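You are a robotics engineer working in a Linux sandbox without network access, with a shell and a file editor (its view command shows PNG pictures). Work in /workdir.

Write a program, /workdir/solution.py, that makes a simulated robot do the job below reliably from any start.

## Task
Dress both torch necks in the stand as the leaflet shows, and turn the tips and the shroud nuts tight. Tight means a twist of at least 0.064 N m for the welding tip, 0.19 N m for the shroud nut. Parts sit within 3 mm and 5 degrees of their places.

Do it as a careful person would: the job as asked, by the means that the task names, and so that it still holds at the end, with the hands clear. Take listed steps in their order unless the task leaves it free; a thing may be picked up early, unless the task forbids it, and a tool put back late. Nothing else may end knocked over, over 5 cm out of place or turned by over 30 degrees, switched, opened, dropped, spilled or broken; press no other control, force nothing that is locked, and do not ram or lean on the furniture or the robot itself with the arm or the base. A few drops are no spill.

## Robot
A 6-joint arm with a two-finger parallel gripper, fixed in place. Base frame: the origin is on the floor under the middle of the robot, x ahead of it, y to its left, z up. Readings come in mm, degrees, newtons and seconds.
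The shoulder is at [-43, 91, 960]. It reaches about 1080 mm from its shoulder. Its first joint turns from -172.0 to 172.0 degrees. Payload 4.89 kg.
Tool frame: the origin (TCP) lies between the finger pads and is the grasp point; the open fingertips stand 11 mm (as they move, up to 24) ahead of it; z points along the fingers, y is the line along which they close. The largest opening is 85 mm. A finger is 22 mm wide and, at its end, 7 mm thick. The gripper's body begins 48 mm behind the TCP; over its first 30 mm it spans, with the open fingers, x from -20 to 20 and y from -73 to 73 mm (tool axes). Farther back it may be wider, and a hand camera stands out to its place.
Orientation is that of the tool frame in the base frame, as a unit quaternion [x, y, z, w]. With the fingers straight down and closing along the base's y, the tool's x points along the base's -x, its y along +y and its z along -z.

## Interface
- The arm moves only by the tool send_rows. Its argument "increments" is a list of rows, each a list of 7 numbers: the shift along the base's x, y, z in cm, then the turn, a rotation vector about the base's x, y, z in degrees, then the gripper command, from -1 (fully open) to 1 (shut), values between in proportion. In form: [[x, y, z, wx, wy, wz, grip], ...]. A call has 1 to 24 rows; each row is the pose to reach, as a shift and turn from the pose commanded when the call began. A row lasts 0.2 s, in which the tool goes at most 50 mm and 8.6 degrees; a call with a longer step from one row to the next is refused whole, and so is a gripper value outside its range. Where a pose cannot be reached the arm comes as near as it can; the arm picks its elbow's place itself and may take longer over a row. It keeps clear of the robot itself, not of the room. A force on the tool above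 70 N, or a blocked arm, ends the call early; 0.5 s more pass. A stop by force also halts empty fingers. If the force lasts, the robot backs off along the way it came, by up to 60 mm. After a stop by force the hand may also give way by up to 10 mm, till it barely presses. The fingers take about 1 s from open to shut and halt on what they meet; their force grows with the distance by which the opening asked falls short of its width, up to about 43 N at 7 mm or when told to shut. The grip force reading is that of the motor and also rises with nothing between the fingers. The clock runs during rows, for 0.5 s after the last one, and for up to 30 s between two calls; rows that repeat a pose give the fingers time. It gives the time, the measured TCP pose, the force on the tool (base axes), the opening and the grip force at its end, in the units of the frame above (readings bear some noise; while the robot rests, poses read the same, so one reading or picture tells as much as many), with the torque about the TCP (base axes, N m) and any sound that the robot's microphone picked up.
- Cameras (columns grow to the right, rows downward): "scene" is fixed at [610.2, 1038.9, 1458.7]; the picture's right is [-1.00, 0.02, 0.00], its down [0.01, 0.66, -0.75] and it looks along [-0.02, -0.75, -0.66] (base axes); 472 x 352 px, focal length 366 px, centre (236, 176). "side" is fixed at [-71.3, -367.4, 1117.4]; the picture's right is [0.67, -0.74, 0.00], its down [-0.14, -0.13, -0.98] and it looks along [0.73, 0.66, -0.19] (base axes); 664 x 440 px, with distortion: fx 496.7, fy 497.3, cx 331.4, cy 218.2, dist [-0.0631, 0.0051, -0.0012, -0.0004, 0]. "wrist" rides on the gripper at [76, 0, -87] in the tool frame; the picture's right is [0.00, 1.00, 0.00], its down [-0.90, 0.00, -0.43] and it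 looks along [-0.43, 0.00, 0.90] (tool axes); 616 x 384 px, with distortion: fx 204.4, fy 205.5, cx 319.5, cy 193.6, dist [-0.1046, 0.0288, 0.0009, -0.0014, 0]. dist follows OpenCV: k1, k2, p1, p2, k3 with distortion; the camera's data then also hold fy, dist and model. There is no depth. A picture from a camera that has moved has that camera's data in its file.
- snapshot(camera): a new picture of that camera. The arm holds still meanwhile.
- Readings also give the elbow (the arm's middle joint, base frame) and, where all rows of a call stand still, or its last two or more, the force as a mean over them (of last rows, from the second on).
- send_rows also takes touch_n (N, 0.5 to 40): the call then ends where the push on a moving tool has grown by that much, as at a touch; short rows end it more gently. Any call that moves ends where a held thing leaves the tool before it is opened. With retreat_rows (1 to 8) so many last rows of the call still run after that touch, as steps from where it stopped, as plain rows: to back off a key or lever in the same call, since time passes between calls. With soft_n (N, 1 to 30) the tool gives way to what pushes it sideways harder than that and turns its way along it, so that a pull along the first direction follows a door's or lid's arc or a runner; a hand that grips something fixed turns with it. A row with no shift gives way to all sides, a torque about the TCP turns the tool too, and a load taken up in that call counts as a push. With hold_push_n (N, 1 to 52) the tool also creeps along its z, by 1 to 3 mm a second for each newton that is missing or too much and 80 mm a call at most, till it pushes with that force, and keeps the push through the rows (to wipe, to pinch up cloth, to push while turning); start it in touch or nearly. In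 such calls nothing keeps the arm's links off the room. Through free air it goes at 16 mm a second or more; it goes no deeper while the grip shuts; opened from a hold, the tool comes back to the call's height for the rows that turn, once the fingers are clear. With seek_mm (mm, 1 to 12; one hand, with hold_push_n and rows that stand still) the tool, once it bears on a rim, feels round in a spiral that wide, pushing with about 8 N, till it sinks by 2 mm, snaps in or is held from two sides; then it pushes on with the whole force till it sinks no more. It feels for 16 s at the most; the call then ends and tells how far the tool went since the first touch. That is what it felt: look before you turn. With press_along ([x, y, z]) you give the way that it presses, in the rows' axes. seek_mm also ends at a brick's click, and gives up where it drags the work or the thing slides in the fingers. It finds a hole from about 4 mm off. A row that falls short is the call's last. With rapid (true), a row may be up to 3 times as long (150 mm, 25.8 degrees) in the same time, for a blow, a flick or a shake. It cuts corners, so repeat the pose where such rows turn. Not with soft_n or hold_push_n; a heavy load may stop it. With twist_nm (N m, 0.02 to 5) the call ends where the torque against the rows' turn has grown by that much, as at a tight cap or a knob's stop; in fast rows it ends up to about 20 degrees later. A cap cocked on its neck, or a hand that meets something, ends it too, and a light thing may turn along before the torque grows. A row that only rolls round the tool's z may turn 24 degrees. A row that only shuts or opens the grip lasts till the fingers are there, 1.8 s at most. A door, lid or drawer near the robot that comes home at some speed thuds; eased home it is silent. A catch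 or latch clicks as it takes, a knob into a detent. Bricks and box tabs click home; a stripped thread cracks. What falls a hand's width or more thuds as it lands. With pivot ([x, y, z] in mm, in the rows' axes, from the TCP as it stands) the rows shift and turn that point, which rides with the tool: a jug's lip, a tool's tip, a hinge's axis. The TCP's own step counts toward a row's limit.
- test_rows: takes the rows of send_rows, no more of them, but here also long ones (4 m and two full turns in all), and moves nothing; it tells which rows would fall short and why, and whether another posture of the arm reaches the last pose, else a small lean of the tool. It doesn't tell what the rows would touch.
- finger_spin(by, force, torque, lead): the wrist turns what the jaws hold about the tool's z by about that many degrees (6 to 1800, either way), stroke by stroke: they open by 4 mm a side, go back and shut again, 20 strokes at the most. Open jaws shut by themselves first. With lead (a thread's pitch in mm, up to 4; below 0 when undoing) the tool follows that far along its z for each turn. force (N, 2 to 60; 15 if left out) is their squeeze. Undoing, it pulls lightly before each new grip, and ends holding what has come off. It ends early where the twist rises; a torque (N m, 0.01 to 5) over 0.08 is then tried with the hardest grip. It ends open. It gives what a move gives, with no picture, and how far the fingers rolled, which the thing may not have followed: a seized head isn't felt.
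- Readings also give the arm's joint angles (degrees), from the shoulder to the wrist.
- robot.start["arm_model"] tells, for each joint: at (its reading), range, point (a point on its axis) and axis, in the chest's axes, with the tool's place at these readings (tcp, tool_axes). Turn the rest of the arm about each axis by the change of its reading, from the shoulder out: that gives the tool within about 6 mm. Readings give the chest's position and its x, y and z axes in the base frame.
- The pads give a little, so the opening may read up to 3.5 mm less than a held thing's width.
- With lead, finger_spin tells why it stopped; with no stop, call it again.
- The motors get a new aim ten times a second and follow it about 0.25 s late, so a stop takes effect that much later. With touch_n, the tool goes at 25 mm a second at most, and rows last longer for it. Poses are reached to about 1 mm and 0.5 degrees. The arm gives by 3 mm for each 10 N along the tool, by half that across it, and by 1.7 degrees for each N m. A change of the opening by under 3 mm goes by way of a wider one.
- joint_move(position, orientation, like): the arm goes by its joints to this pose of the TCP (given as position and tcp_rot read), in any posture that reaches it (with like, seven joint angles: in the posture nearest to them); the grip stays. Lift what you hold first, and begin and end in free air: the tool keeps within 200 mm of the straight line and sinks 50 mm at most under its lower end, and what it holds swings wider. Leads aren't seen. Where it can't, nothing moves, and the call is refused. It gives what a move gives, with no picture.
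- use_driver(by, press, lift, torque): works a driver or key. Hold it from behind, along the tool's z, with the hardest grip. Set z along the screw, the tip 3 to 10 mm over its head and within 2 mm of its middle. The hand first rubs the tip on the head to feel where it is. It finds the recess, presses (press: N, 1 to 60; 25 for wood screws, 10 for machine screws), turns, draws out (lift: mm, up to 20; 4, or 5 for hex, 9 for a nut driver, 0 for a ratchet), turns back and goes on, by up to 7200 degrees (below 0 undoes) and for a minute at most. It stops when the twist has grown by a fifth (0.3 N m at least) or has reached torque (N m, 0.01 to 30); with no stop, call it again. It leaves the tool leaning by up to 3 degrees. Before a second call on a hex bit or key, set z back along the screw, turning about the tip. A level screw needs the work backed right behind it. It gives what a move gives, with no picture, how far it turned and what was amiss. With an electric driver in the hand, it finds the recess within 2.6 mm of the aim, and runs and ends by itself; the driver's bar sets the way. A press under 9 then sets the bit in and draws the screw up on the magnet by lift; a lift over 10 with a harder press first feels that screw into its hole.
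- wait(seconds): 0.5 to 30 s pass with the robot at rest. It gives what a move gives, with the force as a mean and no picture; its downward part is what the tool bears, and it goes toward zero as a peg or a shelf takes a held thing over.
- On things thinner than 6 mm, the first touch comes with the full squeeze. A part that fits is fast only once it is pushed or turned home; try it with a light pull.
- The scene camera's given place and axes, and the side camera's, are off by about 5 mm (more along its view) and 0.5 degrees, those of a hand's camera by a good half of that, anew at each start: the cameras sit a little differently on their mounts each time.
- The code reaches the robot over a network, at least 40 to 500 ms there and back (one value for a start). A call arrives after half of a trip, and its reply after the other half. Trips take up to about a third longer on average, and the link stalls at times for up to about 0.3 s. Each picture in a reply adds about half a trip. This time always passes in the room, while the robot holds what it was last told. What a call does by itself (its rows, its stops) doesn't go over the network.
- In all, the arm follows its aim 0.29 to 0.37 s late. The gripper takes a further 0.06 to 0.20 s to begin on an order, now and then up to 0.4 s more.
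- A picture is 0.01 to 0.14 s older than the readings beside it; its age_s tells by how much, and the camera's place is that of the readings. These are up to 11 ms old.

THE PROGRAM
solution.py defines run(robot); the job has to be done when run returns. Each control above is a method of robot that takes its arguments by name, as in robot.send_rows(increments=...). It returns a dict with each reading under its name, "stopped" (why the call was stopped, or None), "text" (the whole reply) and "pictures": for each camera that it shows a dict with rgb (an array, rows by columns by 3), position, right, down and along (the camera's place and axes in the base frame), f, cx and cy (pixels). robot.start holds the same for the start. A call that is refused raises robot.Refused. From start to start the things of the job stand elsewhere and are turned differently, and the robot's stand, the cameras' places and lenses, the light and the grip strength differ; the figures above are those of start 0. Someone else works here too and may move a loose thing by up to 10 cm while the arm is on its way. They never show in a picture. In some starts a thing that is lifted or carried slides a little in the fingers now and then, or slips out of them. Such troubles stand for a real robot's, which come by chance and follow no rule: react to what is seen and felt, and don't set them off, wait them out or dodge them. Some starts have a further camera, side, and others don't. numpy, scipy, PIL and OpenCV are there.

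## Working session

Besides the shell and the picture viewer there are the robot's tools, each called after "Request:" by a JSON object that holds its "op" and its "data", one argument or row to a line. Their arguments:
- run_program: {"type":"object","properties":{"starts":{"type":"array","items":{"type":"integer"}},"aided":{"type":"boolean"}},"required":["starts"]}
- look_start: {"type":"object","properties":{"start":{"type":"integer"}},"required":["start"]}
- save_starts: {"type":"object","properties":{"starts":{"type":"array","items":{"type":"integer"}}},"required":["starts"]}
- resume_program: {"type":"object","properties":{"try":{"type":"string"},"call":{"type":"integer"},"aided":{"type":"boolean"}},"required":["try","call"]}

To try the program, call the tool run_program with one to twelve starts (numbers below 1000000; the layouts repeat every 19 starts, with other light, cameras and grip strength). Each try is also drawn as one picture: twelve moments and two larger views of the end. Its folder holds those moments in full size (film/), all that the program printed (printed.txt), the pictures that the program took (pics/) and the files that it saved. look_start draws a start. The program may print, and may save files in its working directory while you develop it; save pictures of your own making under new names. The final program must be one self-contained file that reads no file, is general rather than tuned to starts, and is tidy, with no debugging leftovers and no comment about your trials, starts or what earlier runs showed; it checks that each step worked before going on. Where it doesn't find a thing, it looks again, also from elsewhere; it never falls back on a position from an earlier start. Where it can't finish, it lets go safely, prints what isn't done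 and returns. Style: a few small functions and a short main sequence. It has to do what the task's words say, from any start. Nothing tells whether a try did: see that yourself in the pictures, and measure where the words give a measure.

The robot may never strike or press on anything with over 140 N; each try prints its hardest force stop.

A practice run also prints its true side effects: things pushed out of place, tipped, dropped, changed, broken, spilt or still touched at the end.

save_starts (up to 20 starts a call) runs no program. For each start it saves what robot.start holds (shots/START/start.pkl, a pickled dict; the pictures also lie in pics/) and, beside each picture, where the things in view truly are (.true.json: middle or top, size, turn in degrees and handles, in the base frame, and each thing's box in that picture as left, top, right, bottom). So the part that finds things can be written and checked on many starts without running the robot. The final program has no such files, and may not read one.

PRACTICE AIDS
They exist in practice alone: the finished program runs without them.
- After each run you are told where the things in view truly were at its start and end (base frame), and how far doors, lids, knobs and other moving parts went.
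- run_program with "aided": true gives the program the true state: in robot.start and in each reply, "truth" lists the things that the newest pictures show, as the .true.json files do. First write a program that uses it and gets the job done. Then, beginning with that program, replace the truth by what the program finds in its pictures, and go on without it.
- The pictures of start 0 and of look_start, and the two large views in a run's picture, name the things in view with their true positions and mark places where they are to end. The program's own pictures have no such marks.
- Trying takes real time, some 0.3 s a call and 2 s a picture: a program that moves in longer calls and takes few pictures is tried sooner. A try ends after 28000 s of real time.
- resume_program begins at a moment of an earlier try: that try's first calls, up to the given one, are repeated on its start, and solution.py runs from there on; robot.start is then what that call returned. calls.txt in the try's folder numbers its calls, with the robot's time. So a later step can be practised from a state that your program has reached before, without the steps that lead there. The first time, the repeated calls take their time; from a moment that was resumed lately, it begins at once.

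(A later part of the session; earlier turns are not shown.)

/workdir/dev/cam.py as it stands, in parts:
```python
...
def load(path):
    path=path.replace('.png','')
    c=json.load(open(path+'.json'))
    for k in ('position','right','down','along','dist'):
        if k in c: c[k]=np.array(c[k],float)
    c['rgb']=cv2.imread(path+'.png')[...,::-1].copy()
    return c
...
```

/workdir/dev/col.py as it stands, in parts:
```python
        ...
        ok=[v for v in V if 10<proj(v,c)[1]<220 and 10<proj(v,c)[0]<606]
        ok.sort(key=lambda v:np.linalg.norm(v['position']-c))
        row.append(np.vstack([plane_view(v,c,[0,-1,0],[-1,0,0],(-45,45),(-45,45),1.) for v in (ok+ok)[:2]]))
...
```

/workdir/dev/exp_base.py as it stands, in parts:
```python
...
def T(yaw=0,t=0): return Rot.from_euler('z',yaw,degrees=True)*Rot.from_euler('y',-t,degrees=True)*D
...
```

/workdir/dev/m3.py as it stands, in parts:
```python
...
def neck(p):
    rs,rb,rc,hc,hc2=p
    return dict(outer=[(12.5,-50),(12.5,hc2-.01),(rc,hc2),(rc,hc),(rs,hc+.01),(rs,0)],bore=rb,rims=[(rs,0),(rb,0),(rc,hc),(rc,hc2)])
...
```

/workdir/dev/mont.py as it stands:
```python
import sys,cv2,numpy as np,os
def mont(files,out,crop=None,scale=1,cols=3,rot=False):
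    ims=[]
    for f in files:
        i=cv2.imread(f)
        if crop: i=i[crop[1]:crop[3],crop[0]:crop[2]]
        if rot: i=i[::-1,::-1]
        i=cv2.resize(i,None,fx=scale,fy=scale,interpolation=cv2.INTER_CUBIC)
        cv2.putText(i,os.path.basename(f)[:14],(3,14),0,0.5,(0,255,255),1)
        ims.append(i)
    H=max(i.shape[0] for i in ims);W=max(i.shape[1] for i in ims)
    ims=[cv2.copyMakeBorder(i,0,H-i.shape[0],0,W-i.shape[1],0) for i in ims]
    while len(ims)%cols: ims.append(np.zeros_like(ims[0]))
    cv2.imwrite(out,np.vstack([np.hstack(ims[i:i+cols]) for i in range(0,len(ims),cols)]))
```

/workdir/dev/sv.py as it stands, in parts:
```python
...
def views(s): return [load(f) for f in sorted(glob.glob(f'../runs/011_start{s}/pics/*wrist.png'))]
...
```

Request:
{"op": "run_program", "data": {
  "starts": [42,47,41]
}}

```text
start 42: the program ran to its end; ended at 119 s after 80 calls; force stops 0; side effects: none; picture: runs/014_start42/film.png
truly, at the start (base frame, mm): neck liner middle [839.0, 235.0, 772.0], turned -107.0 degrees; insulator ring middle [623.0, 449.0, 747.0], turned -6.0 degrees; gas diffuser middle [762.0, 702.0, 750.0], turned -89.0 degrees; spatter guard middle [760.0, 623.0, 747.0], turned 5.0 degrees; gas shroud middle [531.0, 76.0, 776.0], turned -42.0 degrees; neck liner middle [826.0, 192.0, 772.0], turned -107.0 degrees; insulator ring middle [525.0, 532.0, 747.0], turned 108.0 degrees; gas diffuser middle [751.0, 552.0, 750.0], turned -110.0 degrees; spatter guard middle [564.0, 604.0, 747.0], turned -112.0 degrees; gas shroud middle [638.0, -4.0, 776.0], turned 81.0 degrees; welding tip middle [813.0, 149.0, 802.0], turned -17.0 degrees; shroud nut middle [660.0, 248.0, 748.0], turned -114.0 degrees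; welding tip middle [800.0, 106.0, 802.0], turned -17.0 degrees; shroud nut middle [807.0, 18.0, 748.0], turned 131.0 degrees
truly, at the end (base frame, mm): neck liner middle [839.0, 235.0, 772.0], turned -107.0 degrees; insulator ring middle [623.0, 449.0, 747.0], turned -6.0 degrees; gas diffuser middle [762.0, 702.0, 750.0], turned -89.0 degrees; spatter guard middle [760.0, 623.0, 747.0], turned 5.0 degrees; gas shroud middle [531.0, 76.0, 776.0], turned -42.0 degrees; neck liner middle [826.0, 192.0, 772.0], turned -107.0 degrees; insulator ring middle [525.0, 532.0, 747.0], turned 108.0 degrees; gas diffuser middle [751.0, 552.0, 750.0], turned -110.0 degrees; spatter guard middle [564.0, 604.0, 747.0], turned -112.0 degrees; gas shroud middle [638.0, -4.0, 776.0], turned 81.0 degrees; welding tip middle [813.0, 149.0, 802.0], turned -17.0 degrees; shroud nut middle [660.0, 248.0, 748.0], turned -114.0 degrees; welding tip middle [800.0, 106.0, 802.0], turned -17.0 degrees; shroud nut middle [807.0, 18.0, 748.0], turned 131.0 degrees; tip holder middle [820.0, 170.0, 764.0], turned -107.0 degrees

start 47: the program ran to its end; ended at 118 s after 80 calls; force stops 0; side effects: none; picture: runs/014_start47/film.png
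truly, at the start (base frame, mm): neck liner middle [881.0, 44.0, 772.0], turned -103.0 degrees; insulator ring middle [904.0, 344.0, 747.0], turned -2.0 degrees; gas diffuser middle [894.0, 254.0, 750.0], turned 52.0 degrees; spatter guard middle [586.0, 279.0, 747.0], turned -35.0 degrees; gas shroud middle [683.0, -55.0, 776.0], turned 165.0 degrees; neck liner middle [872.0, 0.0, 772.0], turned -103.0 degrees; insulator ring middle [686.0, 330.0, 747.0], turned 172.0 degrees; gas diffuser middle [830.0, 459.0, 750.0], turned 159.0 degrees; spatter guard middle [664.0, 191.0, 747.0], turned 37.0 degrees; gas shroud middle [695.0, 38.0, 776.0], turned 27.0 degrees; welding tip middle [862.0, -44.0, 802.0], turned -13.0 degrees; shroud nut middle [672.0, 123.0, 748.0], turned -49.0 degrees; welding tip middle [852.0, -88.0, 802.0], turned -13.0 degrees; shroud nut middle [659.0, 265.0, 748.0], turned 143.0 degrees
truly, at the end (base frame, mm): neck liner middle [881.0, 44.0, 772.0], turned -103.0 degrees; insulator ring middle [904.0, 344.0, 747.0], turned -2.0 degrees; gas diffuser middle [894.0, 254.0, 750.0], turned 52.0 degrees; spatter guard middle [586.0, 279.0, 747.0], turned -35.0 degrees; gas shroud middle [683.0, -55.0, 776.0], turned 165.0 degrees; neck liner middle [872.0, 0.0, 772.0], turned -103.0 degrees; insulator ring middle [686.0, 330.0, 747.0], turned 172.0 degrees; gas diffuser middle [830.0, 459.0, 750.0], turned 159.0 degrees; spatter guard middle [664.0, 191.0, 747.0], turned 37.0 degrees; gas shroud middle [695.0, 38.0, 776.0], turned 27.0 degrees; welding tip middle [862.0, -44.0, 802.0], turned -13.0 degrees; shroud nut middle [672.0, 123.0, 748.0], turned -49.0 degrees; welding tip middle [852.0, -88.0, 802.0], turned -13.0 degrees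; shroud nut middle [659.0, 265.0, 748.0], turned 143.0 degrees; tip holder middle [867.0, -22.0, 764.0], turned -103.0 degrees

start 41: the program ran to its end; ended at 107 s after 80 calls; force stops 0; side effects: none; picture: runs/014_start41/film.png
truly, at the start (base frame, mm): neck liner middle [941.0, 36.0, 772.0], turned -94.0 degrees; insulator ring middle [761.0, 346.0, 747.0], turned -62.0 degrees; gas diffuser middle [634.0, 481.0, 750.0], turned 159.0 degrees; spatter guard middle [678.0, 297.0, 747.0], turned -119.0 degrees; gas shroud middle [720.0, -4.0, 776.0], turned 5.0 degrees; neck liner middle [938.0, -9.0, 772.0], turned -94.0 degrees; insulator ring middle [958.0, 488.0, 747.0], turned 99.0 degrees; gas diffuser middle [688.0, 193.0, 750.0], turned -48.0 degrees; spatter guard middle [904.0, 282.0, 747.0], turned 45.0 degrees; gas shroud middle [569.0, 2.0, 776.0], turned 8.0 degrees; welding tip middle [935.0, -54.0, 802.0], turned -4.0 degrees; shroud nut middle [814.0, -184.0, 748.0], turned -178.0 degrees; welding tip middle [932.0, -99.0, 802.0], turned -4.0 degrees; shroud nut middle [887.0, -255.0, 748.0], turned -17.0 degrees
truly, at the end (base frame, mm): neck liner middle [941.0, 36.0, 772.0], turned -94.0 degrees; insulator ring middle [761.0, 346.0, 747.0], turned -62.0 degrees; gas diffuser middle [634.0, 481.0, 750.0], turned 159.0 degrees; spatter guard middle [678.0, 297.0, 747.0], turned -119.0 degrees; gas shroud middle [720.0, -4.0, 776.0], turned 5.0 degrees; neck liner middle [938.0, -9.0, 772.0], turned -94.0 degrees; insulator ring middle [958.0, 488.0, 747.0], turned 99.0 degrees; gas diffuser middle [688.0, 193.0, 750.0], turned -48.0 degrees; spatter guard middle [904.0, 282.0, 747.0], turned 45.0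 degrees; gas shroud middle [569.0, 2.0, 776.0], turned 8.0 degrees; welding tip middle [935.0, -54.0, 802.0], turned -4.0 degrees; shroud nut middle [814.0, -184.0, 748.0], turned -178.0 degrees; welding tip middle [932.0, -99.0, 802.0], turned -4.0 degrees; shroud nut middle [887.0, -255.0, 748.0], turned -17.0 degrees; tip holder middle [937.0, -32.0, 764.0], turned -94.0 degrees
```

```bash
cd /workdir; for s in 42 47 41; do echo == $s; cat runs/014_start$s/err.txt 2>/dev/null; cat runs/014_start$s/ev.txt; done
```

```text
== 42
up 1.0 [ 0.2  0.0  0.5  0.0  0.0  0.0] [ 0.2 -0.1  0.6] [ 0.2 -0.1  0.5]
fast 6.3 [ 1.3  1.4 -2.1 -0.1  0.1 -0.2] [ 1.0  1.6 -2.0] [ 1.0  1.6 -2.0] [ 1.0  1.6 -2.0] [ 1.0  1.6 -2.0]
fastz 12.6 [ 0.6  0.9  0.3 -0.0  0.1 -0.2] [ 0.5  0.9  0.6] [ 0.5  0.9  0.5]
fastz 16.5 [ 3.0  2.4 -1.1 -0.1  0.1 -0.2] [ 3.3  2.4 -1.3] [ 3.3  2.4 -1.3]
z20 20.9 [ 1.7  0.7 -0.8 -0.0  0.1 -0.2] [ 1.3  0.7 -0.7] [ 1.3  0.7 -0.7]
z10 26.4 [-0.4  0.9  0.3 -0.0  0.1 -0.2] [-0.3  0.9  0.2] [-0.3  0.9  0.2]
z5 31.9 [-0.5  0.6  0.1 -0.0  0.1 -0.2] [-0.5  0.6  0.3] [-0.4  0.6  0.3]
z3 37.3 [ 0.7  0.0  0.8 -0.0  0.1 -0.2] [ 0.8  0.0  0.9] [ 0.8  0.0  0.9]
z2 42.8 [ 0.6 -0.3  0.7 -0.0  0.1 -0.2] [ 0.7 -0.3  0.7] [ 0.7 -0.3  0.7]
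z2t 48.3 [-0.2  0.5  0.7 -0.0  0.1 -0.2] [-0.2  0.5  0.9] [-0.2  0.5  0.9]
fastz 52.4 [-1.7 -1.0  1.3  0.0  0.0 -0.2] [-1.2 -0.9  1.1] [-1.2 -0.9  1.1]
still 56.5 [-1.2 -0.9  1.1 -0.0  0.1 -0.2] [-1.2 -0.9  1.1] [-1.2 -0.9  1.1]
still 60.5 [-1.2 -0.9  1.1 -0.0  0.1 -0.2] [-1.2 -0.9  1.1] [-1.2 -0.9  1.1]
jm 64.4 [ 0.0 -1.1 -0.2 -0.1  0.1  0.2] [ 0.2  0.2  0.1] [ 0.2  0.2  0.1]
jm 67.9 [ 0.2  0.2  0.5  0.0  0.1  0.2] [ 0.1  0.3  0.5] [ 0.1  0.3  0.5]
jm0 71.4 [ 0.1  0.3  0.5  0.0  0.1  0.2] [ 0.1  0.3  0.5] [ 0.1  0.3  0.5]
z3 76.1 [ 0.8 -0.3 -0.3  0.0  0.1  0.2] [ 0.7 -0.3 -0.2] [ 0.8 -0.3 -0.2]
x3 79.7 [-0.1  0.5 -0.2  0.0  0.1  0.2] [-0.1  0.5 -0.1] [-0.1  0.4 -0.1]
y2 83.2 [ 0.2  0.5 -0.2 -0.1  0.1  0.1] [ 0.2  0.5 -0.1] [ 0.2  0.5 -0.1]
x-1 86.7 [ 0.1  0.6  0.0  0.0  0.1  0.2] [ 0.1  0.6 -0.1] [ 0.1  0.6 -0.1]
z3 92.2 [ 1.3  0.9  0.9 -0.1  0.1  0.1] [ 1.3  0.9  1.1] [ 1.3  0.9  1.1]
fast+hold 96.6 [ 0.9  1.0  0.2  0.0  0.1  0.2] [ 0.9  1.0  0.2] [ 0.9  1.0  0.2]
fast+hold 101.3 [-0.1  0.2 -0.1  0.0  0.1  0.1] [ 0.0  0.2 -0.1] [ 0.0  0.2 -0.1]
ease 106.4 [-0.5 -0.7  0.1  0.0  0.1  0.1] [-0.7 -0.4  0.3] [-0.7 -0.4  0.3]
ease 111.4 [-0.3  0.3 -0.1  0.0  0.1  0.2] [-0.2  0.2  0.0] [-0.3  0.3  0.0]
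ease 116.5 [ 0.6  0.1 -0.4  0.0  0.1  0.2] [ 0.5  0.2 -0.6] [ 0.5  0.2 -0.6]
== 47
up 1.0 [ 0.2  0.3  0.5  0.0  0.0  0.0] [ 0.2  0.3  0.6] [ 0.2  0.3  0.6]
fast 6.2 [ 0.2 -1.0  0.3 -0.1 -0.2 -0.0] [ 0.0 -1.4  0.5] [ 0.0 -1.4  0.4] [ 0.0 -1.4  0.5] [ 0.0 -1.4  0.5]
fastz 12.4 [ 0.3 -1.2 -1.3  0.0  0.0 -0.0] [ 0.4 -1.2 -0.9] [ 0.4 -1.2 -1.0]
fastz 16.3 [-2.6 -2.2 -0.7  0.0 -0.2 -0.0] [-2.7 -2.4 -0.6] [-2.7 -2.4 -0.5]
z20 20.8 [ 1.3  0.5 -1.7  0.0 -0.1 -0.0] [ 1.3  0.5 -1.4] [ 1.3  0.5 -1.4]
z10 26.2 [ 1.1 -0.4 -0.6  0.0 -0.1 -0.0] [ 1.1 -0.4 -0.7] [ 1.1 -0.4 -0.7]
z5 31.7 [ 0.5 -1.2 -0.6  0.0 -0.1 -0.0] [ 0.5 -1.2 -0.5] [ 0.5 -1.2 -0.5]
z3 37.1 [-0.4 -0.1  1.0  0.0 -0.1 -0.0] [-0.4 -0.1  1.0] [-0.4 -0.1  1.0]
z2 42.5 [-0.4 -0.1  0.6  0.0 -0.1 -0.0] [-0.4 -0.1  0.8] [-0.4 -0.1  0.7]
z2t 48.0 [-0.2  0.1 -0.7  0.0 -0.1 -0.0] [-0.2  0.1 -0.4] [-0.3  0.1 -0.5]
fastz 52.1 [-1.9 -1.3  0.6  0.0 -0.2 -0.0] [-1.8 -1.3  0.3] [-1.8 -1.3  0.4]
still 56.1 [-1.8 -1.3  0.4  0.0 -0.1 -0.0] [-1.8 -1.3  0.4] [-1.8 -1.3  0.4]
still 60.1 [-1.8 -1.3  0.4  0.0 -0.1 -0.0] [-1.8 -1.3  0.4] [-1.8 -1.3  0.4]
jm 64.0 [-0.5 -0.4 -0.2  0.0 -0.1  0.1] [ 0.1  0.0 -0.2] [ 0.1  0.0 -0.3]
jm 67.5 [ 0.1 -0.1  0.0  0.0 -0.1  0.1] [ 0.0 -0.1 -0.1] [ 0.0 -0.1 -0.1]
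jm0 70.9 [ 0.0 -0.1 -0.1  0.0  0.0  0.1] [ 0.0 -0.1 -0.1] [ 0.0 -0.1 -0.1]
z3 75.6 [-0.4 -1.2 -0.1  0.1  0.0  0.1] [-0.4 -1.1  0.1] [-0.4 -1.2  0.1]
x3 79.2 [-0.9  0.4  0.1  0.0  0.0  0.1] [-0.9  0.4  0.2] [-0.9  0.4  0.2]
y2 82.7 [ 0.0  0.2  0.2  0.0  0.0  0.1] [ 0.0  0.2  0.2] [ 0.0  0.2  0.2]
x-1 86.1 [-0.2  0.6  0.3  0.0 -0.1  0.1] [-0.3  0.6  0.3] [-0.3  0.6  0.3]
z3 91.6 [-0.5 -0.9 -1.3  0.0  0.0  0.1] [-0.3 -0.7 -1.5] [-0.3 -0.7 -1.4]
fast+hold 96.0 [ 1.3 -0.7 -1.7  0.0  0.0  0.1] [ 1.3 -0.7 -1.7] [ 1.3 -0.6 -1.7]
fast+hold 100.8 [ 1.3  2.3  0.8  0.0  0.0  0.1] [ 1.3  2.3  0.8] [ 1.3  2.3  0.8]
ease 105.8 [ 0.4  0.4  0.7  0.0 -0.1  0.1] [ 0.4  0.4  0.6] [ 0.4  0.4  0.6]
ease 110.9 [ 0.0 -1.0 -0.1  0.0  0.0  0.1] [-0.2 -0.7  0.1] [-0.1 -0.7  0.1]
ease 116.0 [-0.1  0.0  0.5  0.0 -0.1  0.1] [-0.1  0.0  0.4] [-0.1  0.0  0.4]
== 41
up 1.0 [-0.1  0.1 -0.6  0.0  0.0  0.0] [ 0.0  0.1 -0.6] [ 0.0  0.1 -0.6]
fast 5.6 [-0.1 -0.4  0.4 -0.2  0.2 -0.1] [-0.1 -0.4  0.2] [-0.1 -0.4  0.3] [-0.1 -0.4  0.3] [-0.1 -0.4  0.3]
fastz 11.2 [ 0.4  0.3  1.1  0.0  0.0 -0.1] [ 0.3  0.0  1.2] [ 0.3  0.0  1.2]
fastz 14.6 [-0.4 -0.3  0.6  0.0 -0.1 -0.1] [-0.4 -0.4  0.5] [-0.4 -0.4  0.5]
z20 18.6 [ 0.2  0.0  0.4  0.0  0.0 -0.1] [ 0.3  0.0  0.5] [ 0.3  0.0  0.5]
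z10 23.7 [-0.3 -0.2  0.2  0.0 -0.1 -0.1] [-0.4 -0.2  0.1] [-0.4 -0.2  0.1]
z5 28.7 [ 0.4  0.3  0.5  0.0  0.0 -0.1] [ 0.5  0.3  0.6] [ 0.5  0.3  0.6]
z3 33.8 [-0.2  0.0 -0.1  0.0 -0.1 -0.1] [-0.3  0.0 -0.1] [-0.3  0.0 -0.1]
z2 38.8 [ 0.0  0.1  0.1  0.0 -0.1 -0.1] [ 0.0  0.0  0.2] [ 0.0  0.0  0.2]
z2t 43.8 [ 0.3  0.0  0.5  0.0 -0.1 -0.1] [ 0.3  0.0  0.6] [ 0.3  0.0  0.6]
fastz 47.5 [ 0.0  0.5  0.3  0.0 -0.1 -0.1] [ 0.0  0.5  0.1] [ 0.0  0.5  0.1]
still 51.1 [ 0.0  0.5  0.1  0.0 -0.1 -0.1] [ 0.0  0.5  0.1] [ 0.0  0.5  0.1]
still 54.8 [ 0.0  0.5  0.1  0.0 -0.1 -0.1] [ 0.0  0.5  0.1] [ 0.0  0.5  0.1]
jm 58.2 [ 0.3 -0.5 -0.1  0.0  0.0  0.2] [-0.2  0.3  0.1] [-0.2  0.3  0.1]
jm 61.3 [-0.1  0.3 -0.1 -0.1 -0.1  0.3] [-0.2  0.3 -0.2] [-0.2  0.3 -0.2]
jm0 64.4 [-0.2  0.3 -0.2 -0.1 -0.1  0.3] [-0.2  0.3 -0.2] [-0.2  0.3 -0.2]
z3 68.6 [ 0.3 -0.3  0.0 -0.1 -0.1  0.3] [ 0.3 -0.3  0.2] [ 0.3 -0.3  0.1]
x3 71.9 [ 0.3  0.4  0.2 -0.1  0.0  0.3] [ 0.3  0.4  0.2] [ 0.3  0.4  0.2]
y2 74.9 [ 0.5  0.0  0.2 -0.1 -0.1  0.3] [ 0.5  0.0  0.2] [ 0.5  0.0  0.2]
x-1 77.9 [ 0.1  0.0  0.3 -0.1 -0.1  0.3] [ 0.0  0.0  0.3] [ 0.0  0.0  0.3]
z3 83.0 [ 0.4 -0.1 -0.2 -0.1 -0.1  0.3] [ 0.4  0.0 -0.1] [ 0.4  0.0 -0.1]
fast+hold 87.0 [ 0.4  0.0  0.4 -0.1 -0.1  0.3] [ 0.4  0.0  0.4] [ 0.4  0.0  0.4]
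fast+hold 91.2 [-0.3  0.3  0.6 -0.1 -0.1  0.3] [-0.3  0.2  0.6] [-0.3  0.2  0.6]
ease 95.9 [ 0.2  0.6 -0.4 -0.1 -0.1  0.3] [ 0.2  0.6 -0.4] [ 0.2  0.6 -0.4]
ease 100.5 [-0.2 -0.2  0.0 -0.1 -0.1  0.3] [-0.2 -0.2  0.1] [-0.2 -0.2  0.1]
ease 105.2 [ 0.0  0.2 -0.2 -0.1 -0.1  0.3] [ 0.0  0.2 -0.3] [ 0.0  0.2 -0.3]
```

```bash
cd /workdir
cd dev; ls ../runs/007_start0/pics ../runs/009_start0/pics | grep wrist.png | tr '\n' ' '; python3 -c "
from mont import *
import glob
f=sorted(glob.glob('../runs/007_start0/pics/*wrist.png'))+sorted(glob.glob('../runs/009_start0/pics/*wrist.png'))
print(len(f))
mont(f[1:33],'/tmp/a.png',crop=(240,110,400,330),scale=1.45,cols=8)
"
```

```text
000_wrist.png 005_wrist.png 010_wrist.png 016_wrist.png 020_wrist.png 023_wrist.png 028_wrist.png 034_wrist.png 039_wrist.png 043_wrist.png 046_wrist.png 051_wrist.png 057_wrist.png 063_wrist.png 068_wrist.png 073_wrist.png 078_wrist.png 085_wrist.png 090_wrist.png 095_wrist.png 100_wrist.png 105_wrist.png 109_wrist.png 114_wrist.png 119_wrist.png 123_wrist.png 128_wrist.png 132_wrist.png 137_wrist.png 143_wrist.png 145_wrist.png 000_wrist.png 006_wrist.png 012_wrist.png 017_wrist.png 027_wrist.png 033_wrist.png 038_wrist.png 047_wrist.png 053_wrist.png 058_wrist.png 067_wrist.png 072_wrist.png 077_wrist.png 081_wrist.png 084_wrist.png 089_wrist.png 094_wrist.png 098_wrist.png 102_wrist.png 104_wrist.png 110_wrist.png 114_wrist.png 119_wrist.png 124_wrist.png 126_wrist.png 131_wrist.png 136_wrist.png 140_wrist.png 144_wrist.png 147_wrist.png 150_wrist.png 152_wrist.png 63
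```

View /tmp/a.png

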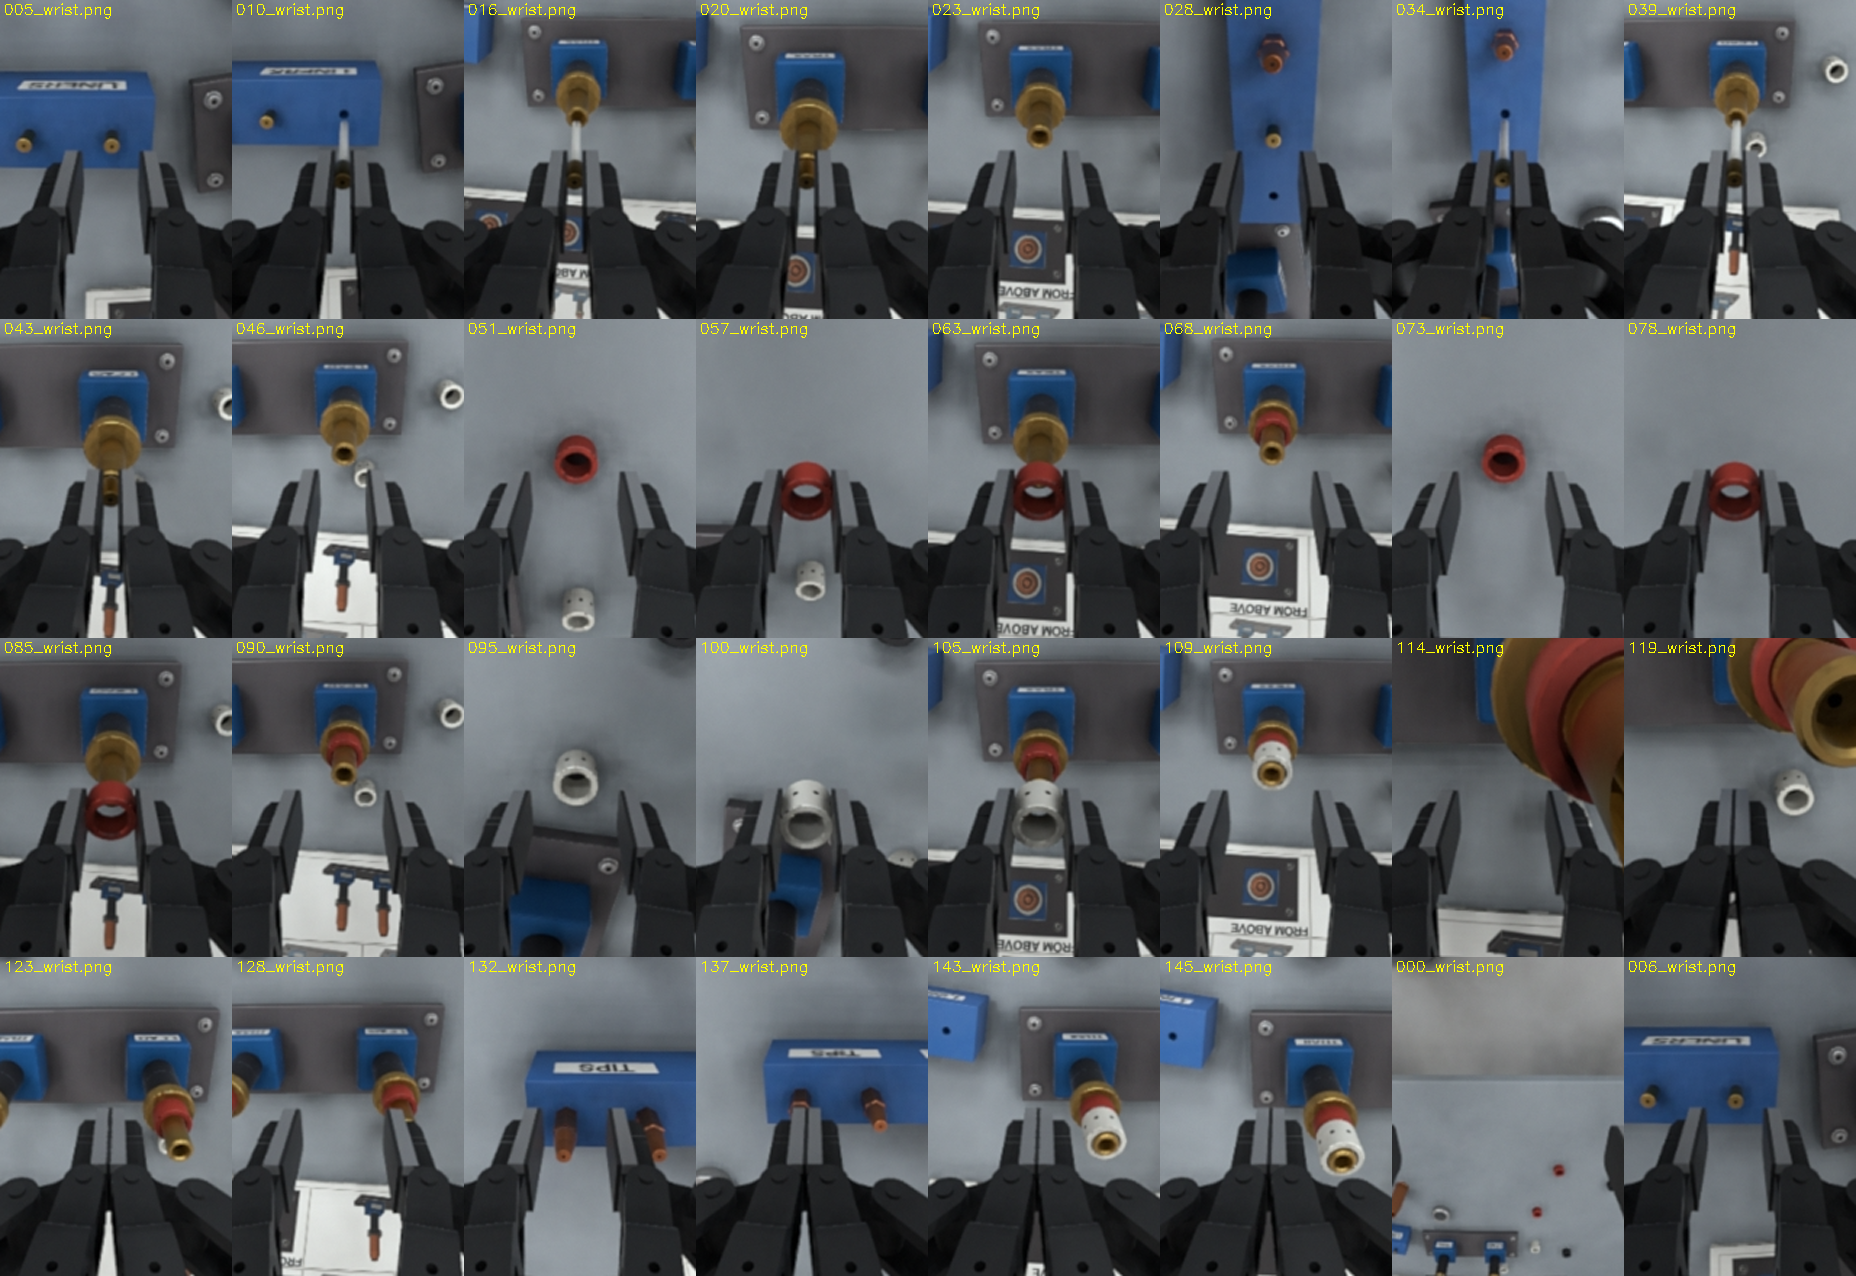

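```bash
cd /workdir/dev; python3 -c "
from mont import *
import glob
f=['../runs/009_start0/pics/%03d_wrist.png'%i for i in (67,72,77,84,89,94,98,110,114,119,124,131,136,140,147,152)]
mont(f,'/tmp/a.png',crop=(270,130,370,300),scale=2.3,cols=8)
"
```

```text
(no output)
```

View /tmp/a.png

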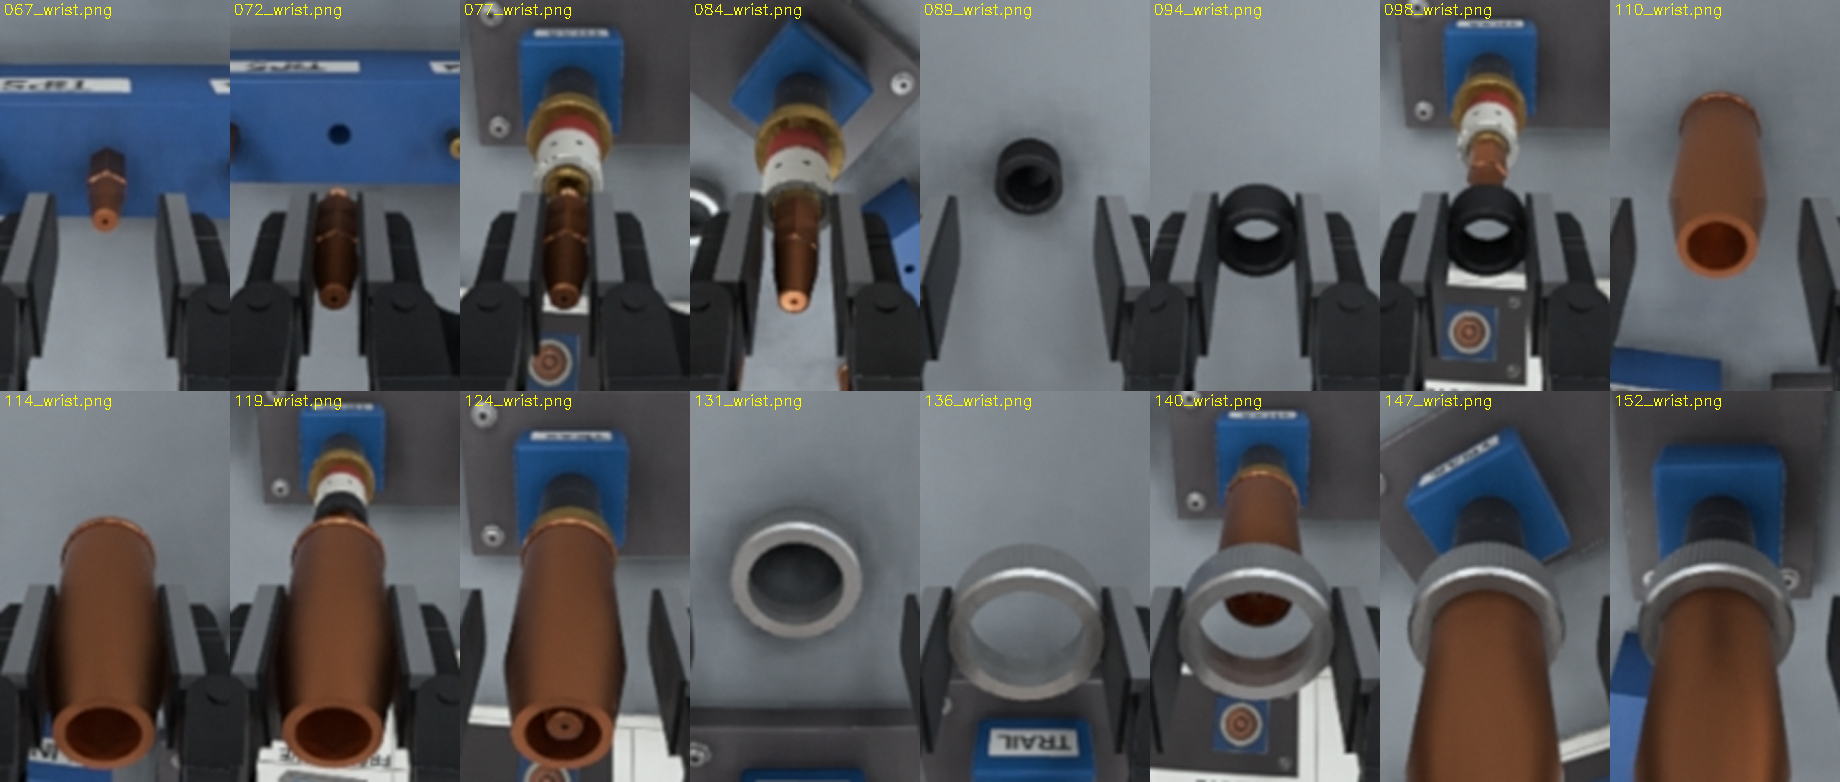

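```bash
mkdir -p /workdir/src; cd /workdir/src; cat > 1_head.py <<'E'
"""Dress both torch necks in the stand, step by step as the leaflet shows.

The hand camera finds the stand, the tip holder, the leaflet and the parts. Each part is
measured again from close by, carried over, measured in the fingers and lowered onto its
neck. Tips and nuts are then turned tight. Lengths are in mm and angles in degrees.
"""
from collections import namedtuple

import cv2
import numpy as np
from scipy.ndimage import gaussian_filter, maximum_filter, median_filter
from scipy.optimize import least_squares
from scipy.spatial.transform import Rotation as Rot

UP = np.array([0.0, 0.0, 1.0])

# A turned part: its outer profile as (radius, height) from the foot up, the radius of its bore
# at foot and top, and its paint. It is gripped `width` wide at the height `hold`. Its foot
# enters the close fit at `mouth` and comes to rest at `seat`, both counted from the neck's top.
Kind = namedtuple('Kind', 'name outer bore paint hold width mouth seat', defaults=[None] * 4)
LINER = Kind('neck liner', [(2.5, 0), (2.5, 44), (4, 44.1), (4, 56)], (0, 0), 'white', 50.5, 8, 0, -64)
RING = Kind('insulator ring', [(11, 0), (11, 14)], (7.6, 7.6), 'red', 7, 22, 0, -36)
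DIFFUSER = Kind('gas diffuser', [(11, 0), (11, 20)], (7.6, 7.6), 'white', 9, 22, 0, -22)
TIP = Kind('welding tip', [(3.8, 0), (3.8, 7), (6.4, 7.1), (6.4, 24), (5.6, 24.1), (3.5, 41)], (0, 0),
           'copper', 14.5, 12, 0, -7)
GUARD = Kind('spatter guard', [(11, 0), (11, 14)], (7.6, 7.6), 'black', 7, 22, 17, -2)
SHROUD = Kind('gas shroud', [(16, 0), (16, 3), (14.5, 3.1), (14.5, 52), (10.5, 73)], (12, 7.5),
              'copper', 34, 29, 12, -36)
NUT = Kind('shroud nut', [(20.5, 0), (20.5, 15)], (15, 15), 'steel', 6.5, 41, 16, -40)
NECK = Kind('neck', [(12.5, -93), (12.5, -45), (16, -44.9), (16, -36), (6.8, -35.9), (6.8, 0)], (4.2, 4.2), 'brass')
STEPS = [LINER, RING, DIFFUSER, TIP, GUARD, SHROUD, NUT]

BENCH_HEIGHT = 740      # nominal; measured anew from the necks
NECK_HEIGHT, NECK_SPACING = 136, 120
PLATE, BLOCK, HOLDER = (230, 94, 8), (50, 50, 43), (180, 44, 48)     # length, width, height
HOLDER_PITCH = 45
LEAFLET_HEIGHT, LEAFLET_DEPTH = 265, 193


class Trouble(Exception):
    """A step went wrong; the message tells how."""


def unit(v):
    v = np.asarray(v, float)
    return v / np.maximum(np.linalg.norm(v, axis=-1, keepdims=True), 1e-9)


def heading(angle):
    return np.array([np.cos(np.radians(angle)), np.sin(np.radians(angle)), 0.0])


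def turn(axis, angle):
    return Rot.from_rotvec(np.asarray(axis, float) * angle, degrees=True)


def square_to(axis):
    """A unit vector at right angles to the axis, level where the axis isn't upright."""
    return unit(np.cross(UP, axis) if abs(axis[2]) < 0.99 else np.cross(axis, [1.0, 0.0, 0.0]))


def grid(*ranges):
    return np.stack(np.meshgrid(*ranges, indexing='ij'), -1).reshape(-1, len(ranges))


class Part:
    """A part of some kind, with its foot at a point and its axis pointing to its top."""

    def __init__(self, kind, foot, axis=UP, across=None):
        self.kind, self.foot, self.axis = kind, np.array(foot, float), unit(axis)
        self.across = across
        self.length = kind.outer[-1][1]
        self.radius = max(r for r, _ in kind.outer)
        self.middle = self.at(self.length / 2)

    def at(self, height):
        return self.foot + self.axis * height

    def moved(self, shift, rotation=Rot.identity(), pivot=None):
        pivot = self.middle if pivot is None else pivot
        return Part(self.kind, rotation.apply(self.foot - pivot) + pivot + shift, rotation.apply(self.axis), self.across)

    def surface(self, step=4.0):
        """Points all over the outside."""
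        r, z = np.array(self.kind.outer, float).T
        heights = np.union1d(z, np.arange(z[0], z[-1], step))
        u = square_to(self.axis)
        a = np.linspace(0, 2 * np.pi, int(6.3 * self.radius / step) + 4, endpoint=False)[:, None]
        circle = np.cos(a) * u + np.sin(a) * np.cross(self.axis, u)
        return np.vstack([self.at(h) + np.interp(h, z, r) * circle for h in heights])

    def outline(self, eye, step=1.2):
        """The rims and flanks that show from the eye, as points and their directions."""
        r, z = np.array(self.kind.outer, float).T
        e = eye - self.foot
        u = unit(e - (e @ self.axis) * self.axis + 1e-6)
        frame = np.array([u, np.cross(self.axis, u), self.axis])
        e = frame @ e
        bends = np.r_[1, np.abs(np.diff(np.arctan2(np.diff(r), np.diff(z)))), 1]
        rims = list(zip(r[bends > 0.5], z[bends > 0.5])) + [(b, h) for b, h in zip(self.kind.bore, z[[0, -1]]) if b]
        points, directions = [], []
        for radius, height in rims:
            a = np.linspace(0, 2 * np.pi, int(np.clip(6.3 * radius / step, 12, 60)), endpoint=False)
            points.append(np.c_[radius * np.cos(a), radius * np.sin(a), height + 0 * a])
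            directions.append(np.c_[-np.sin(a), np.cos(a), 0 * a])
        for r0, z0, r1, z1 in zip(r, z, r[1:], z[1:]):
            c = (r0 + (r1 - r0) / (z1 - z0) * (e[2] - z0)) / max(e[0], 1e-3)
            if z1 - z0 > 4 and abs(c) < 0.97:
                t = np.linspace(0.1, 0.9, max(3, int((z1 - z0) * e[0] / np.linalg.norm(e) / step)))[:, None]
                for side in np.array([[c, s * np.sqrt(1 - c * c), 0] for s in (-1, 1)]):
                    start, end = side * r0 + UP * z0, side * r1 + UP * z1
                    points.append(start + t * (end - start))
                    directions.append(np.tile(unit(end - start), (len(t), 1)))
        points, directions = np.vstack(points), np.vstack(directions)
        rays = points[:, None] + unit(e - points)[:, None] * np.arange(1.0, 90)[:, None]
        off, height = np.hypot(rays[..., 0], rays[..., 1]), rays[..., 2]
        hidden = (off < np.interp(height, z, r, 0, 0) - 0.15) & (off > np.interp(height, z[[0, -1]], self.kind.bore))
        shown = ~hidden.any(1)
        return self.foot + points[shown] @ frame, directions[shown] @ frame


def fingertip(width):
    """How far the fingertips stand ahead of the TCP at this opening."""
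    return np.sqrt(57.15 ** 2 - (width / 2 - 5.7) ** 2) - 33.1


def hand_boxes(width):
    """Boxes round the +y half of the hand, in the tool frame, as (lowest, highest) corners."""
    y, z = width / 2, fingertip(width)
    return np.array([
        [(-11, y, z - 7), (11, y + 8, z)],                    # fingertip
        [(-11, y, z - 38), (11, y + 15, z - 7)],              # pad
        [(-20, y, z - 54), (20, y + 30, z - 36)],             # knuckle
        [(-20, y, -50), (20, min(y + 45, 73), z - 52)],       # links
        [(-21, 0, -100), (21, 73, -48)],                      # palm
        [(-42, 0, -290), (42, 42, -78)],                      # body and wrist
        [(-58, 0, -122), (100, 20, -76)],                     # camera and bracket
    ], float)


E
cat > 2_vision.py <<'E'
# ---------------------------------------------------------------- seeing

class View:
    """A picture of the hand camera. `mount` corrects the camera's given place and axes."""

    def __init__(self, picture, position, rotation, width, mount):
        self.image = cv2.GaussianBlur(picture['rgb'].astype(np.float32), (0, 0), 0.6)
        self.given_eye = np.array(picture['position'], float)
        self.given_axes = Rot.from_matrix([picture['right'], picture['down'], picture['along']]).as_matrix()
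        self.focal = np.array([picture['f'], picture.get('fy', picture['f'])])
        self.centre = np.array([picture['cx'], picture['cy']])
        self.lens = np.array(picture.get('dist', np.zeros(5)), float)
        self.remount(mount)
        self.frame = np.pad(np.ones(np.subtract(self.image.shape[:2], 6), np.float32), 3)
        self.clear = self.frame.copy()
        for box in hand_boxes(width)[:5]:
            for mirror in ([1, 1, 1], [1, -1, 1]):
                uv = self.project(position + rotation.apply(grid(*box.T) * mirror))
                cv2.fillConvexPoly(self.clear, cv2.convexHull(np.round(uv).astype(np.int32)), 0)

    def remount(self, mount):
        self.mount = mount
        self.eye = self.given_eye + mount[:3] @ self.given_axes
        self.axes = Rot.from_rotvec(mount[3:], degrees=True).as_matrix() @ self.given_axes
        return self

    def project(self, points):
        q = (points - self.eye) @ self.axes.T
        depth = np.maximum(q[..., 2], 1e-3)
        x, y = np.clip(q[..., 0] / depth, -3, 3), np.clip(q[..., 1] / depth, -3, 3)
        k1, k2, p1, p2, k3 = self.lens
        r2 = x * x + y * y
        gain = 1 + r2 * (k1 + r2 * (k2 + r2 * k3))
        return self.centre + self.focal * np.stack([x * gain + 2 * p1 * x * y + p2 * (r2 + 2 * x * x),
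                                                    y * gain + p1 * (r2 + 2 * y * y) + 2 * p2 * x * y], -1)

    def normals(self, points, directions):
        """Where an outline shows in the picture, and its normals there."""
        uv = self.project(points)
        along = unit(self.project(points + 0.1 * directions) - uv)
        return uv, np.stack([-along[..., 1], along[..., 0]], -1)

    def shows(self, points):
        return sample(self.clear, self.project(points))


def sample(image, uv):
    flat = np.asarray(uv, np.float32).reshape(-1, 2)
    rows = np.pad(flat, ((0, -len(flat) % 1024), (0, 0))).reshape(-1, 1024, 2)
    values = cv2.remap(image, rows, None, cv2.INTER_LINEAR, borderMode=cv2.BORDER_REPLICATE)
    return values.reshape(-1, *image.shape[2:])[:len(flat)].reshape((*uv.shape[:-1], *image.shape[2:]))


def ramp(value, low, high):
    return np.clip((value - low) / (high - low), 0, 1)


def painted(colour, paint):
    """How much colours, given as multiples of the bench's grey, look like a paint (0 to 1)."""
    r, g, b = np.moveaxis(colour, -1, 0)
    light = (r + g + b) / 3
    chroma = np.ptp(colour, axis=-1) / (light + 0.15)
    plain = ramp(chroma, 0.45, 0.25)
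    if paint == 'white':
        return plain * ramp(light, 1.0, 1.5)
    if paint == 'black':
        return plain * ramp(light, 0.65, 0.35)
    if paint == 'steel':
        return plain * ramp(light, 0.4, 0.7)
    hue = np.degrees(np.arctan2(np.sqrt(3) * (g - b), 2 * r - g - b))
    wanted, spread = {'red': (2, 10), 'copper': (22, 10), 'brass': (42, 10), 'blue': (-145, 25)}[paint]
    return ramp(chroma, 0.2, 0.6) * np.exp(-0.5 * ((hue - wanted) / spread) ** 2)


def contrast(view, uv, direction):
    return np.linalg.norm(sample(view.image, uv + 0.7 * direction) - sample(view.image, uv - 0.7 * direction), axis=-1)


def match(views, part, shifts=np.zeros((1, 3)), step=1.2):
    """How well the part's outline lies on edges in the views, for each shift of the part (0 to 1)."""
    total, weight = 0, 0
    for view in views:
        uv, normal = view.normals(*part.outline(view.eye, step))
        uv = uv + (view.project(part.middle + shifts) - view.project(part.middle))[:, None]
        across, along = contrast(view, uv, normal), contrast(view, uv, normal[:, ::-1] * [1, -1])
        shown = sample(view.clear, uv)
        total += (shown * np.maximum(across - along, 0) / (across + 12)).mean(1)
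        weight += shown.mean(1)
    return total / np.maximum(weight, 0.6)


def nearest_edges(view, uv, normal, reach):
    """Moves outline points along their normals onto the edges within reach (px), and weighs them."""
    s = np.arange(-reach - 0.75, reach + 0.76, 0.25)
    colour = sample(view.image, uv[:, None] + s[:, None] * normal[:, None])
    slope, s = np.linalg.norm(colour[:, 4:] - colour[:, :-4], axis=-1), s[3:-3]
    before, here, after = slope[:, :-2], slope[:, 1:-1], slope[:, 2:]
    merit = here * (here >= before) * (here > after) * np.exp(-0.5 * (s / (0.6 * reach)) ** 2)
    best = np.arange(len(uv)), merit.argmax(1)
    between = 0.5 * (before - after)[best] / np.minimum((before - 2 * here + after)[best], -1e-6)
    offset = s[best[1]] + 0.25 * np.clip(between, -0.5, 0.5)
    return uv + offset[:, None] * normal, (merit[best] > 0) * here[best] / (here[best] + 10) * sample(view.clear, uv)


def pixel_shift(view, uv, normal, reach):
    """The shift in the picture, within reach (px), that lays an outline best on edges."""
    shifts = grid(*[np.arange(-reach, reach + 0.1, 0.75)] * 2)
    strength = contrast(view, uv + shifts[:, None], normal)
    return shifts[(strength / (strength + 20)).mean(1).argmax()]


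def fit(views, parts, freedom, slack=0):
    """Lays the parts' outlines on the edges in the views and returns the parts so moved.

    Each row of `freedom` is one way in which things may be off, at its likely size: a shift and
    a turn for each part, then for the camera's mount. `slack` (px) widens the first search.
    """
    mount = views[0].mount

    def posed(x):
        *twists, remount = (x @ freedom).reshape(-1, 6)
        for view in views:
            view.remount(mount + remount)
        return [(t[:3], Rot.from_rotvec(t[3:], degrees=True)) for t in twists]

    def misfit(x):
        moves, errors = posed(x), [0.5 * x]
        for view, i, points, normal, edges, weight in sightings:
            uv = view.project(moves[i][1].apply(points) + parts[i].middle + moves[i][0])
            errors.append(((uv - edges) * normal).sum(1) * weight)
        return np.concatenate(errors)

    def robust(z):
        rho = np.array([np.log1p(z), 1 / (1 + z), -1 / (1 + z) ** 2])
        rho[:, :len(x)] = np.array([z, 1 + 0 * z, 0 * z])[:, :len(x)]
        return rho

    x = np.zeros(len(freedom))
    for reach in (2.5, 2, 1.5, 1.2):
        sightings = []
        for i, (shift, rotation) in enumerate(posed(x)):
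            part = parts[i].moved(shift, rotation)
            for view in views:
                points, directions = part.outline(view.eye)
                uv, normal = view.normals(points, directions)
                uv = uv + (pixel_shift(view, uv, normal, slack) if slack else 0)
                sightings.append((view, i, rotation.inv().apply(points - part.middle), normal,
                                  *nearest_edges(view, uv, normal, reach)))
        x, slack = least_squares(misfit, x, loss=robust, f_scale=0.3, max_nfev=15).x, 0
    return [part.moved(*move) for part, move in zip(parts, posed(x))]


def colour_map(views, points, paint=None):
    """The mean over the views of the colour at these points, or of its likeness to a paint."""
    total, weight = 0, 1e-9
    for view in views:
        uv = view.project(points)
        values = sample(view.image if paint is None else paint(view.image)[..., None].repeat(3, -1), uv)
        near = sample(view.clear, uv) * (300 / np.linalg.norm(points - view.eye, axis=-1)) ** 4
        total, weight = total + values * near[..., None], weight + near[..., None]
    return total / weight if paint is None else (total / weight)[..., 0]


E
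cd ../dev; cat > off.py <<'E'
"offline harness"
import glob,json,sys,os,numpy as np,cv2
src=''.join(open(f).read() for f in sorted(glob.glob('/workdir/src/[1-9]_*.py')))
exec(compile(src,'src','exec'))
np.set_printoptions(suppress=True,linewidth=170,precision=2)
CAM=np.array([[0,1,0],[-0.9,0,-0.43],[-0.43,0,0.9]]); CAM=Rot.from_matrix(CAM).as_matrix()
def lv(path,width=85,mount=np.zeros(6)):
    path=path.replace('.png',''); c=json.load(open(path+'.json')); c['rgb']=cv2.imread(path+'.png')[...,::-1].copy()
    A=np.array([c['right'],c['down'],c['along']]); R=Rot.from_matrix(A.T@CAM); p=np.array(c['position'])-R.apply([76,0,-87])
    v=View(c,p,R,width,np.array(mount,float)); v.p,v.R,v.raw,v.name=p,R,c['rgb'],os.path.basename(path); return v
def crop(v,parts,half=40,s=4,at=None,col=(0,255,0)):
    c=np.round(v.project(parts[0].middle if at is None else at)).astype(int)
    M=np.array([[s,0,-(c[0]-half)*s],[0,s,-(c[1]-half)*s]],float)
    im=cv2.warpAffine(v.raw,M,(2*half*s,2*half*s),flags=cv2.INTER_CUBIC)
    for p in parts:
        for uv in v.project(p.outline(v.eye,2.0)[0]):
            cv2.circle(im,tuple(np.round((uv*s+M[:,2])*4).astype(int).tolist()),2,col,-1,cv2.LINE_AA,2)
    cv2.putText(im,v.name[:3],(3,14),0,0.5,(255,255,0),1)
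    return im
def sheet(ims,cols,out='/tmp/a.png'):
    ims=list(ims)
    while len(ims)%cols: ims.append(np.zeros_like(ims[0]))
    cv2.imwrite(out,np.vstack([np.hstack(ims[i:i+cols]) for i in range(0,len(ims),cols)])[...,::-1])
E
cat > t1.py <<'E'
from off import *
P='../runs/004_start0/pics/'
V=[lv(P+n+'_wrist') for n in '006 009 013 017 021 027 031 034'.split()]
N=[Part(NECK,[816,238,876]),Part(NECK,[816,358,876])]
F=np.zeros((11,18)); F[0,0]=F[1,1]=F[2,6]=F[3,7]=10; F[4,[2,8]]=10; F[5:,12:]=np.diag([4,4,4,.5,.5,.5])
import time;t=time.time()
N=fit(V,N,F,9); print(N[0].foot,N[1].foot,V[0].mount,time.time()-t,[match([v],N[0]) for v in V])
m=V[0].mount
ims=[]
def hand(run,n,kind,tips,w):
    v=lv(f'../runs/{run}_start0/pics/{n:03d}_wrist',w,m); v.clear=v.frame
    p=Part(kind,v.p+v.R.apply([0,0,fingertip(w)+tips]),v.R.apply([0,0,-1]))
    X,Y,Z=v.R.as_matrix().T; O=np.zeros(3)
    F=np.array([np.r_[3*X,O,O,O],np.r_[.3*Y,O,O,O],np.r_[4*Z,O,O,O],np.r_[O,3*Y,O,O]])
    q=fit([v],[p],F)[0]
    print(kind.name,n,v.R.inv().apply(q.foot-p.foot),np.degrees(v.R.inv().apply(q.axis))[:2],match([v],p),match([v],q))
    ims.append(crop(v,[q],half=56 if kind is SHROUD else 28,s=2 if kind is SHROUD else 4) if 0 else crop(v,[q],half=60,s=3) if kind is SHROUD else crop(v,[q],half=36,s=5))
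for a in [('007',10,LINER,46,8),('007',16,LINER,46,8),('007',57,RING,3,22),('007',63,RING,3,22),('007',100,DIFFUSER,5,22),('009',72,TIP,10,12),('009',77,TIP,10,12),('009',94,GUARD,3,22),('009',114,SHROUD,30,29),('009',136,NUT,2,41)]: hand(*a)
sheet(ims,5)
E
python3 t1.py
```

```text
[819.55 240.06 875.09] [819.66 359.82 875.09] [2.86 0.95 1.46 0.07 0.21 0.05] 2.2237253189086914 [array([0.49], dtype=float32), array([0.51], dtype=float32), array([0.57], dtype=float32), array([0.55], dtype=float32), array([0.56], dtype=float32), array([0.56], dtype=float32), array([0.56], dtype=float32), array([0.61], dtype=float32)]
neck liner 10 [-3.76 -0.01  2.59] [ 1.02 -0.  ] [0.44] [0.51]
neck liner 16 [-3.52  0.3   2.23] [ 1.06 -0.  ] [0.38] [0.48]
insulator ring 57 [-3.29  0.06  3.82] [ 3.43 -0.  ] [0.43] [0.49]
insulator ring 63 [-3.07  0.1   3.61] [ 3.74 -0.  ] [0.38] [0.44]
gas diffuser 100 [-2.76  0.16  2.29] [0.22 0.  ] [0.4] [0.48]
welding tip 72 [-1.52  0.13  1.55] [-0.63  0.  ] [0.35] [0.35]
welding tip 77 [-1.67  0.15  1.21] [0.45 0.  ] [0.34] [0.33]
spatter guard 94 [-3.83  0.07  3.33] [3.24 0.  ] [0.43] [0.53]
gas shroud 114 [-1.17  0.15  0.58] [-0.17  0.  ] [0.48] [0.52]
shroud nut 136 [-1.23 -0.03  1.97] [1.12 0.  ] [0.39] [0.43]
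```

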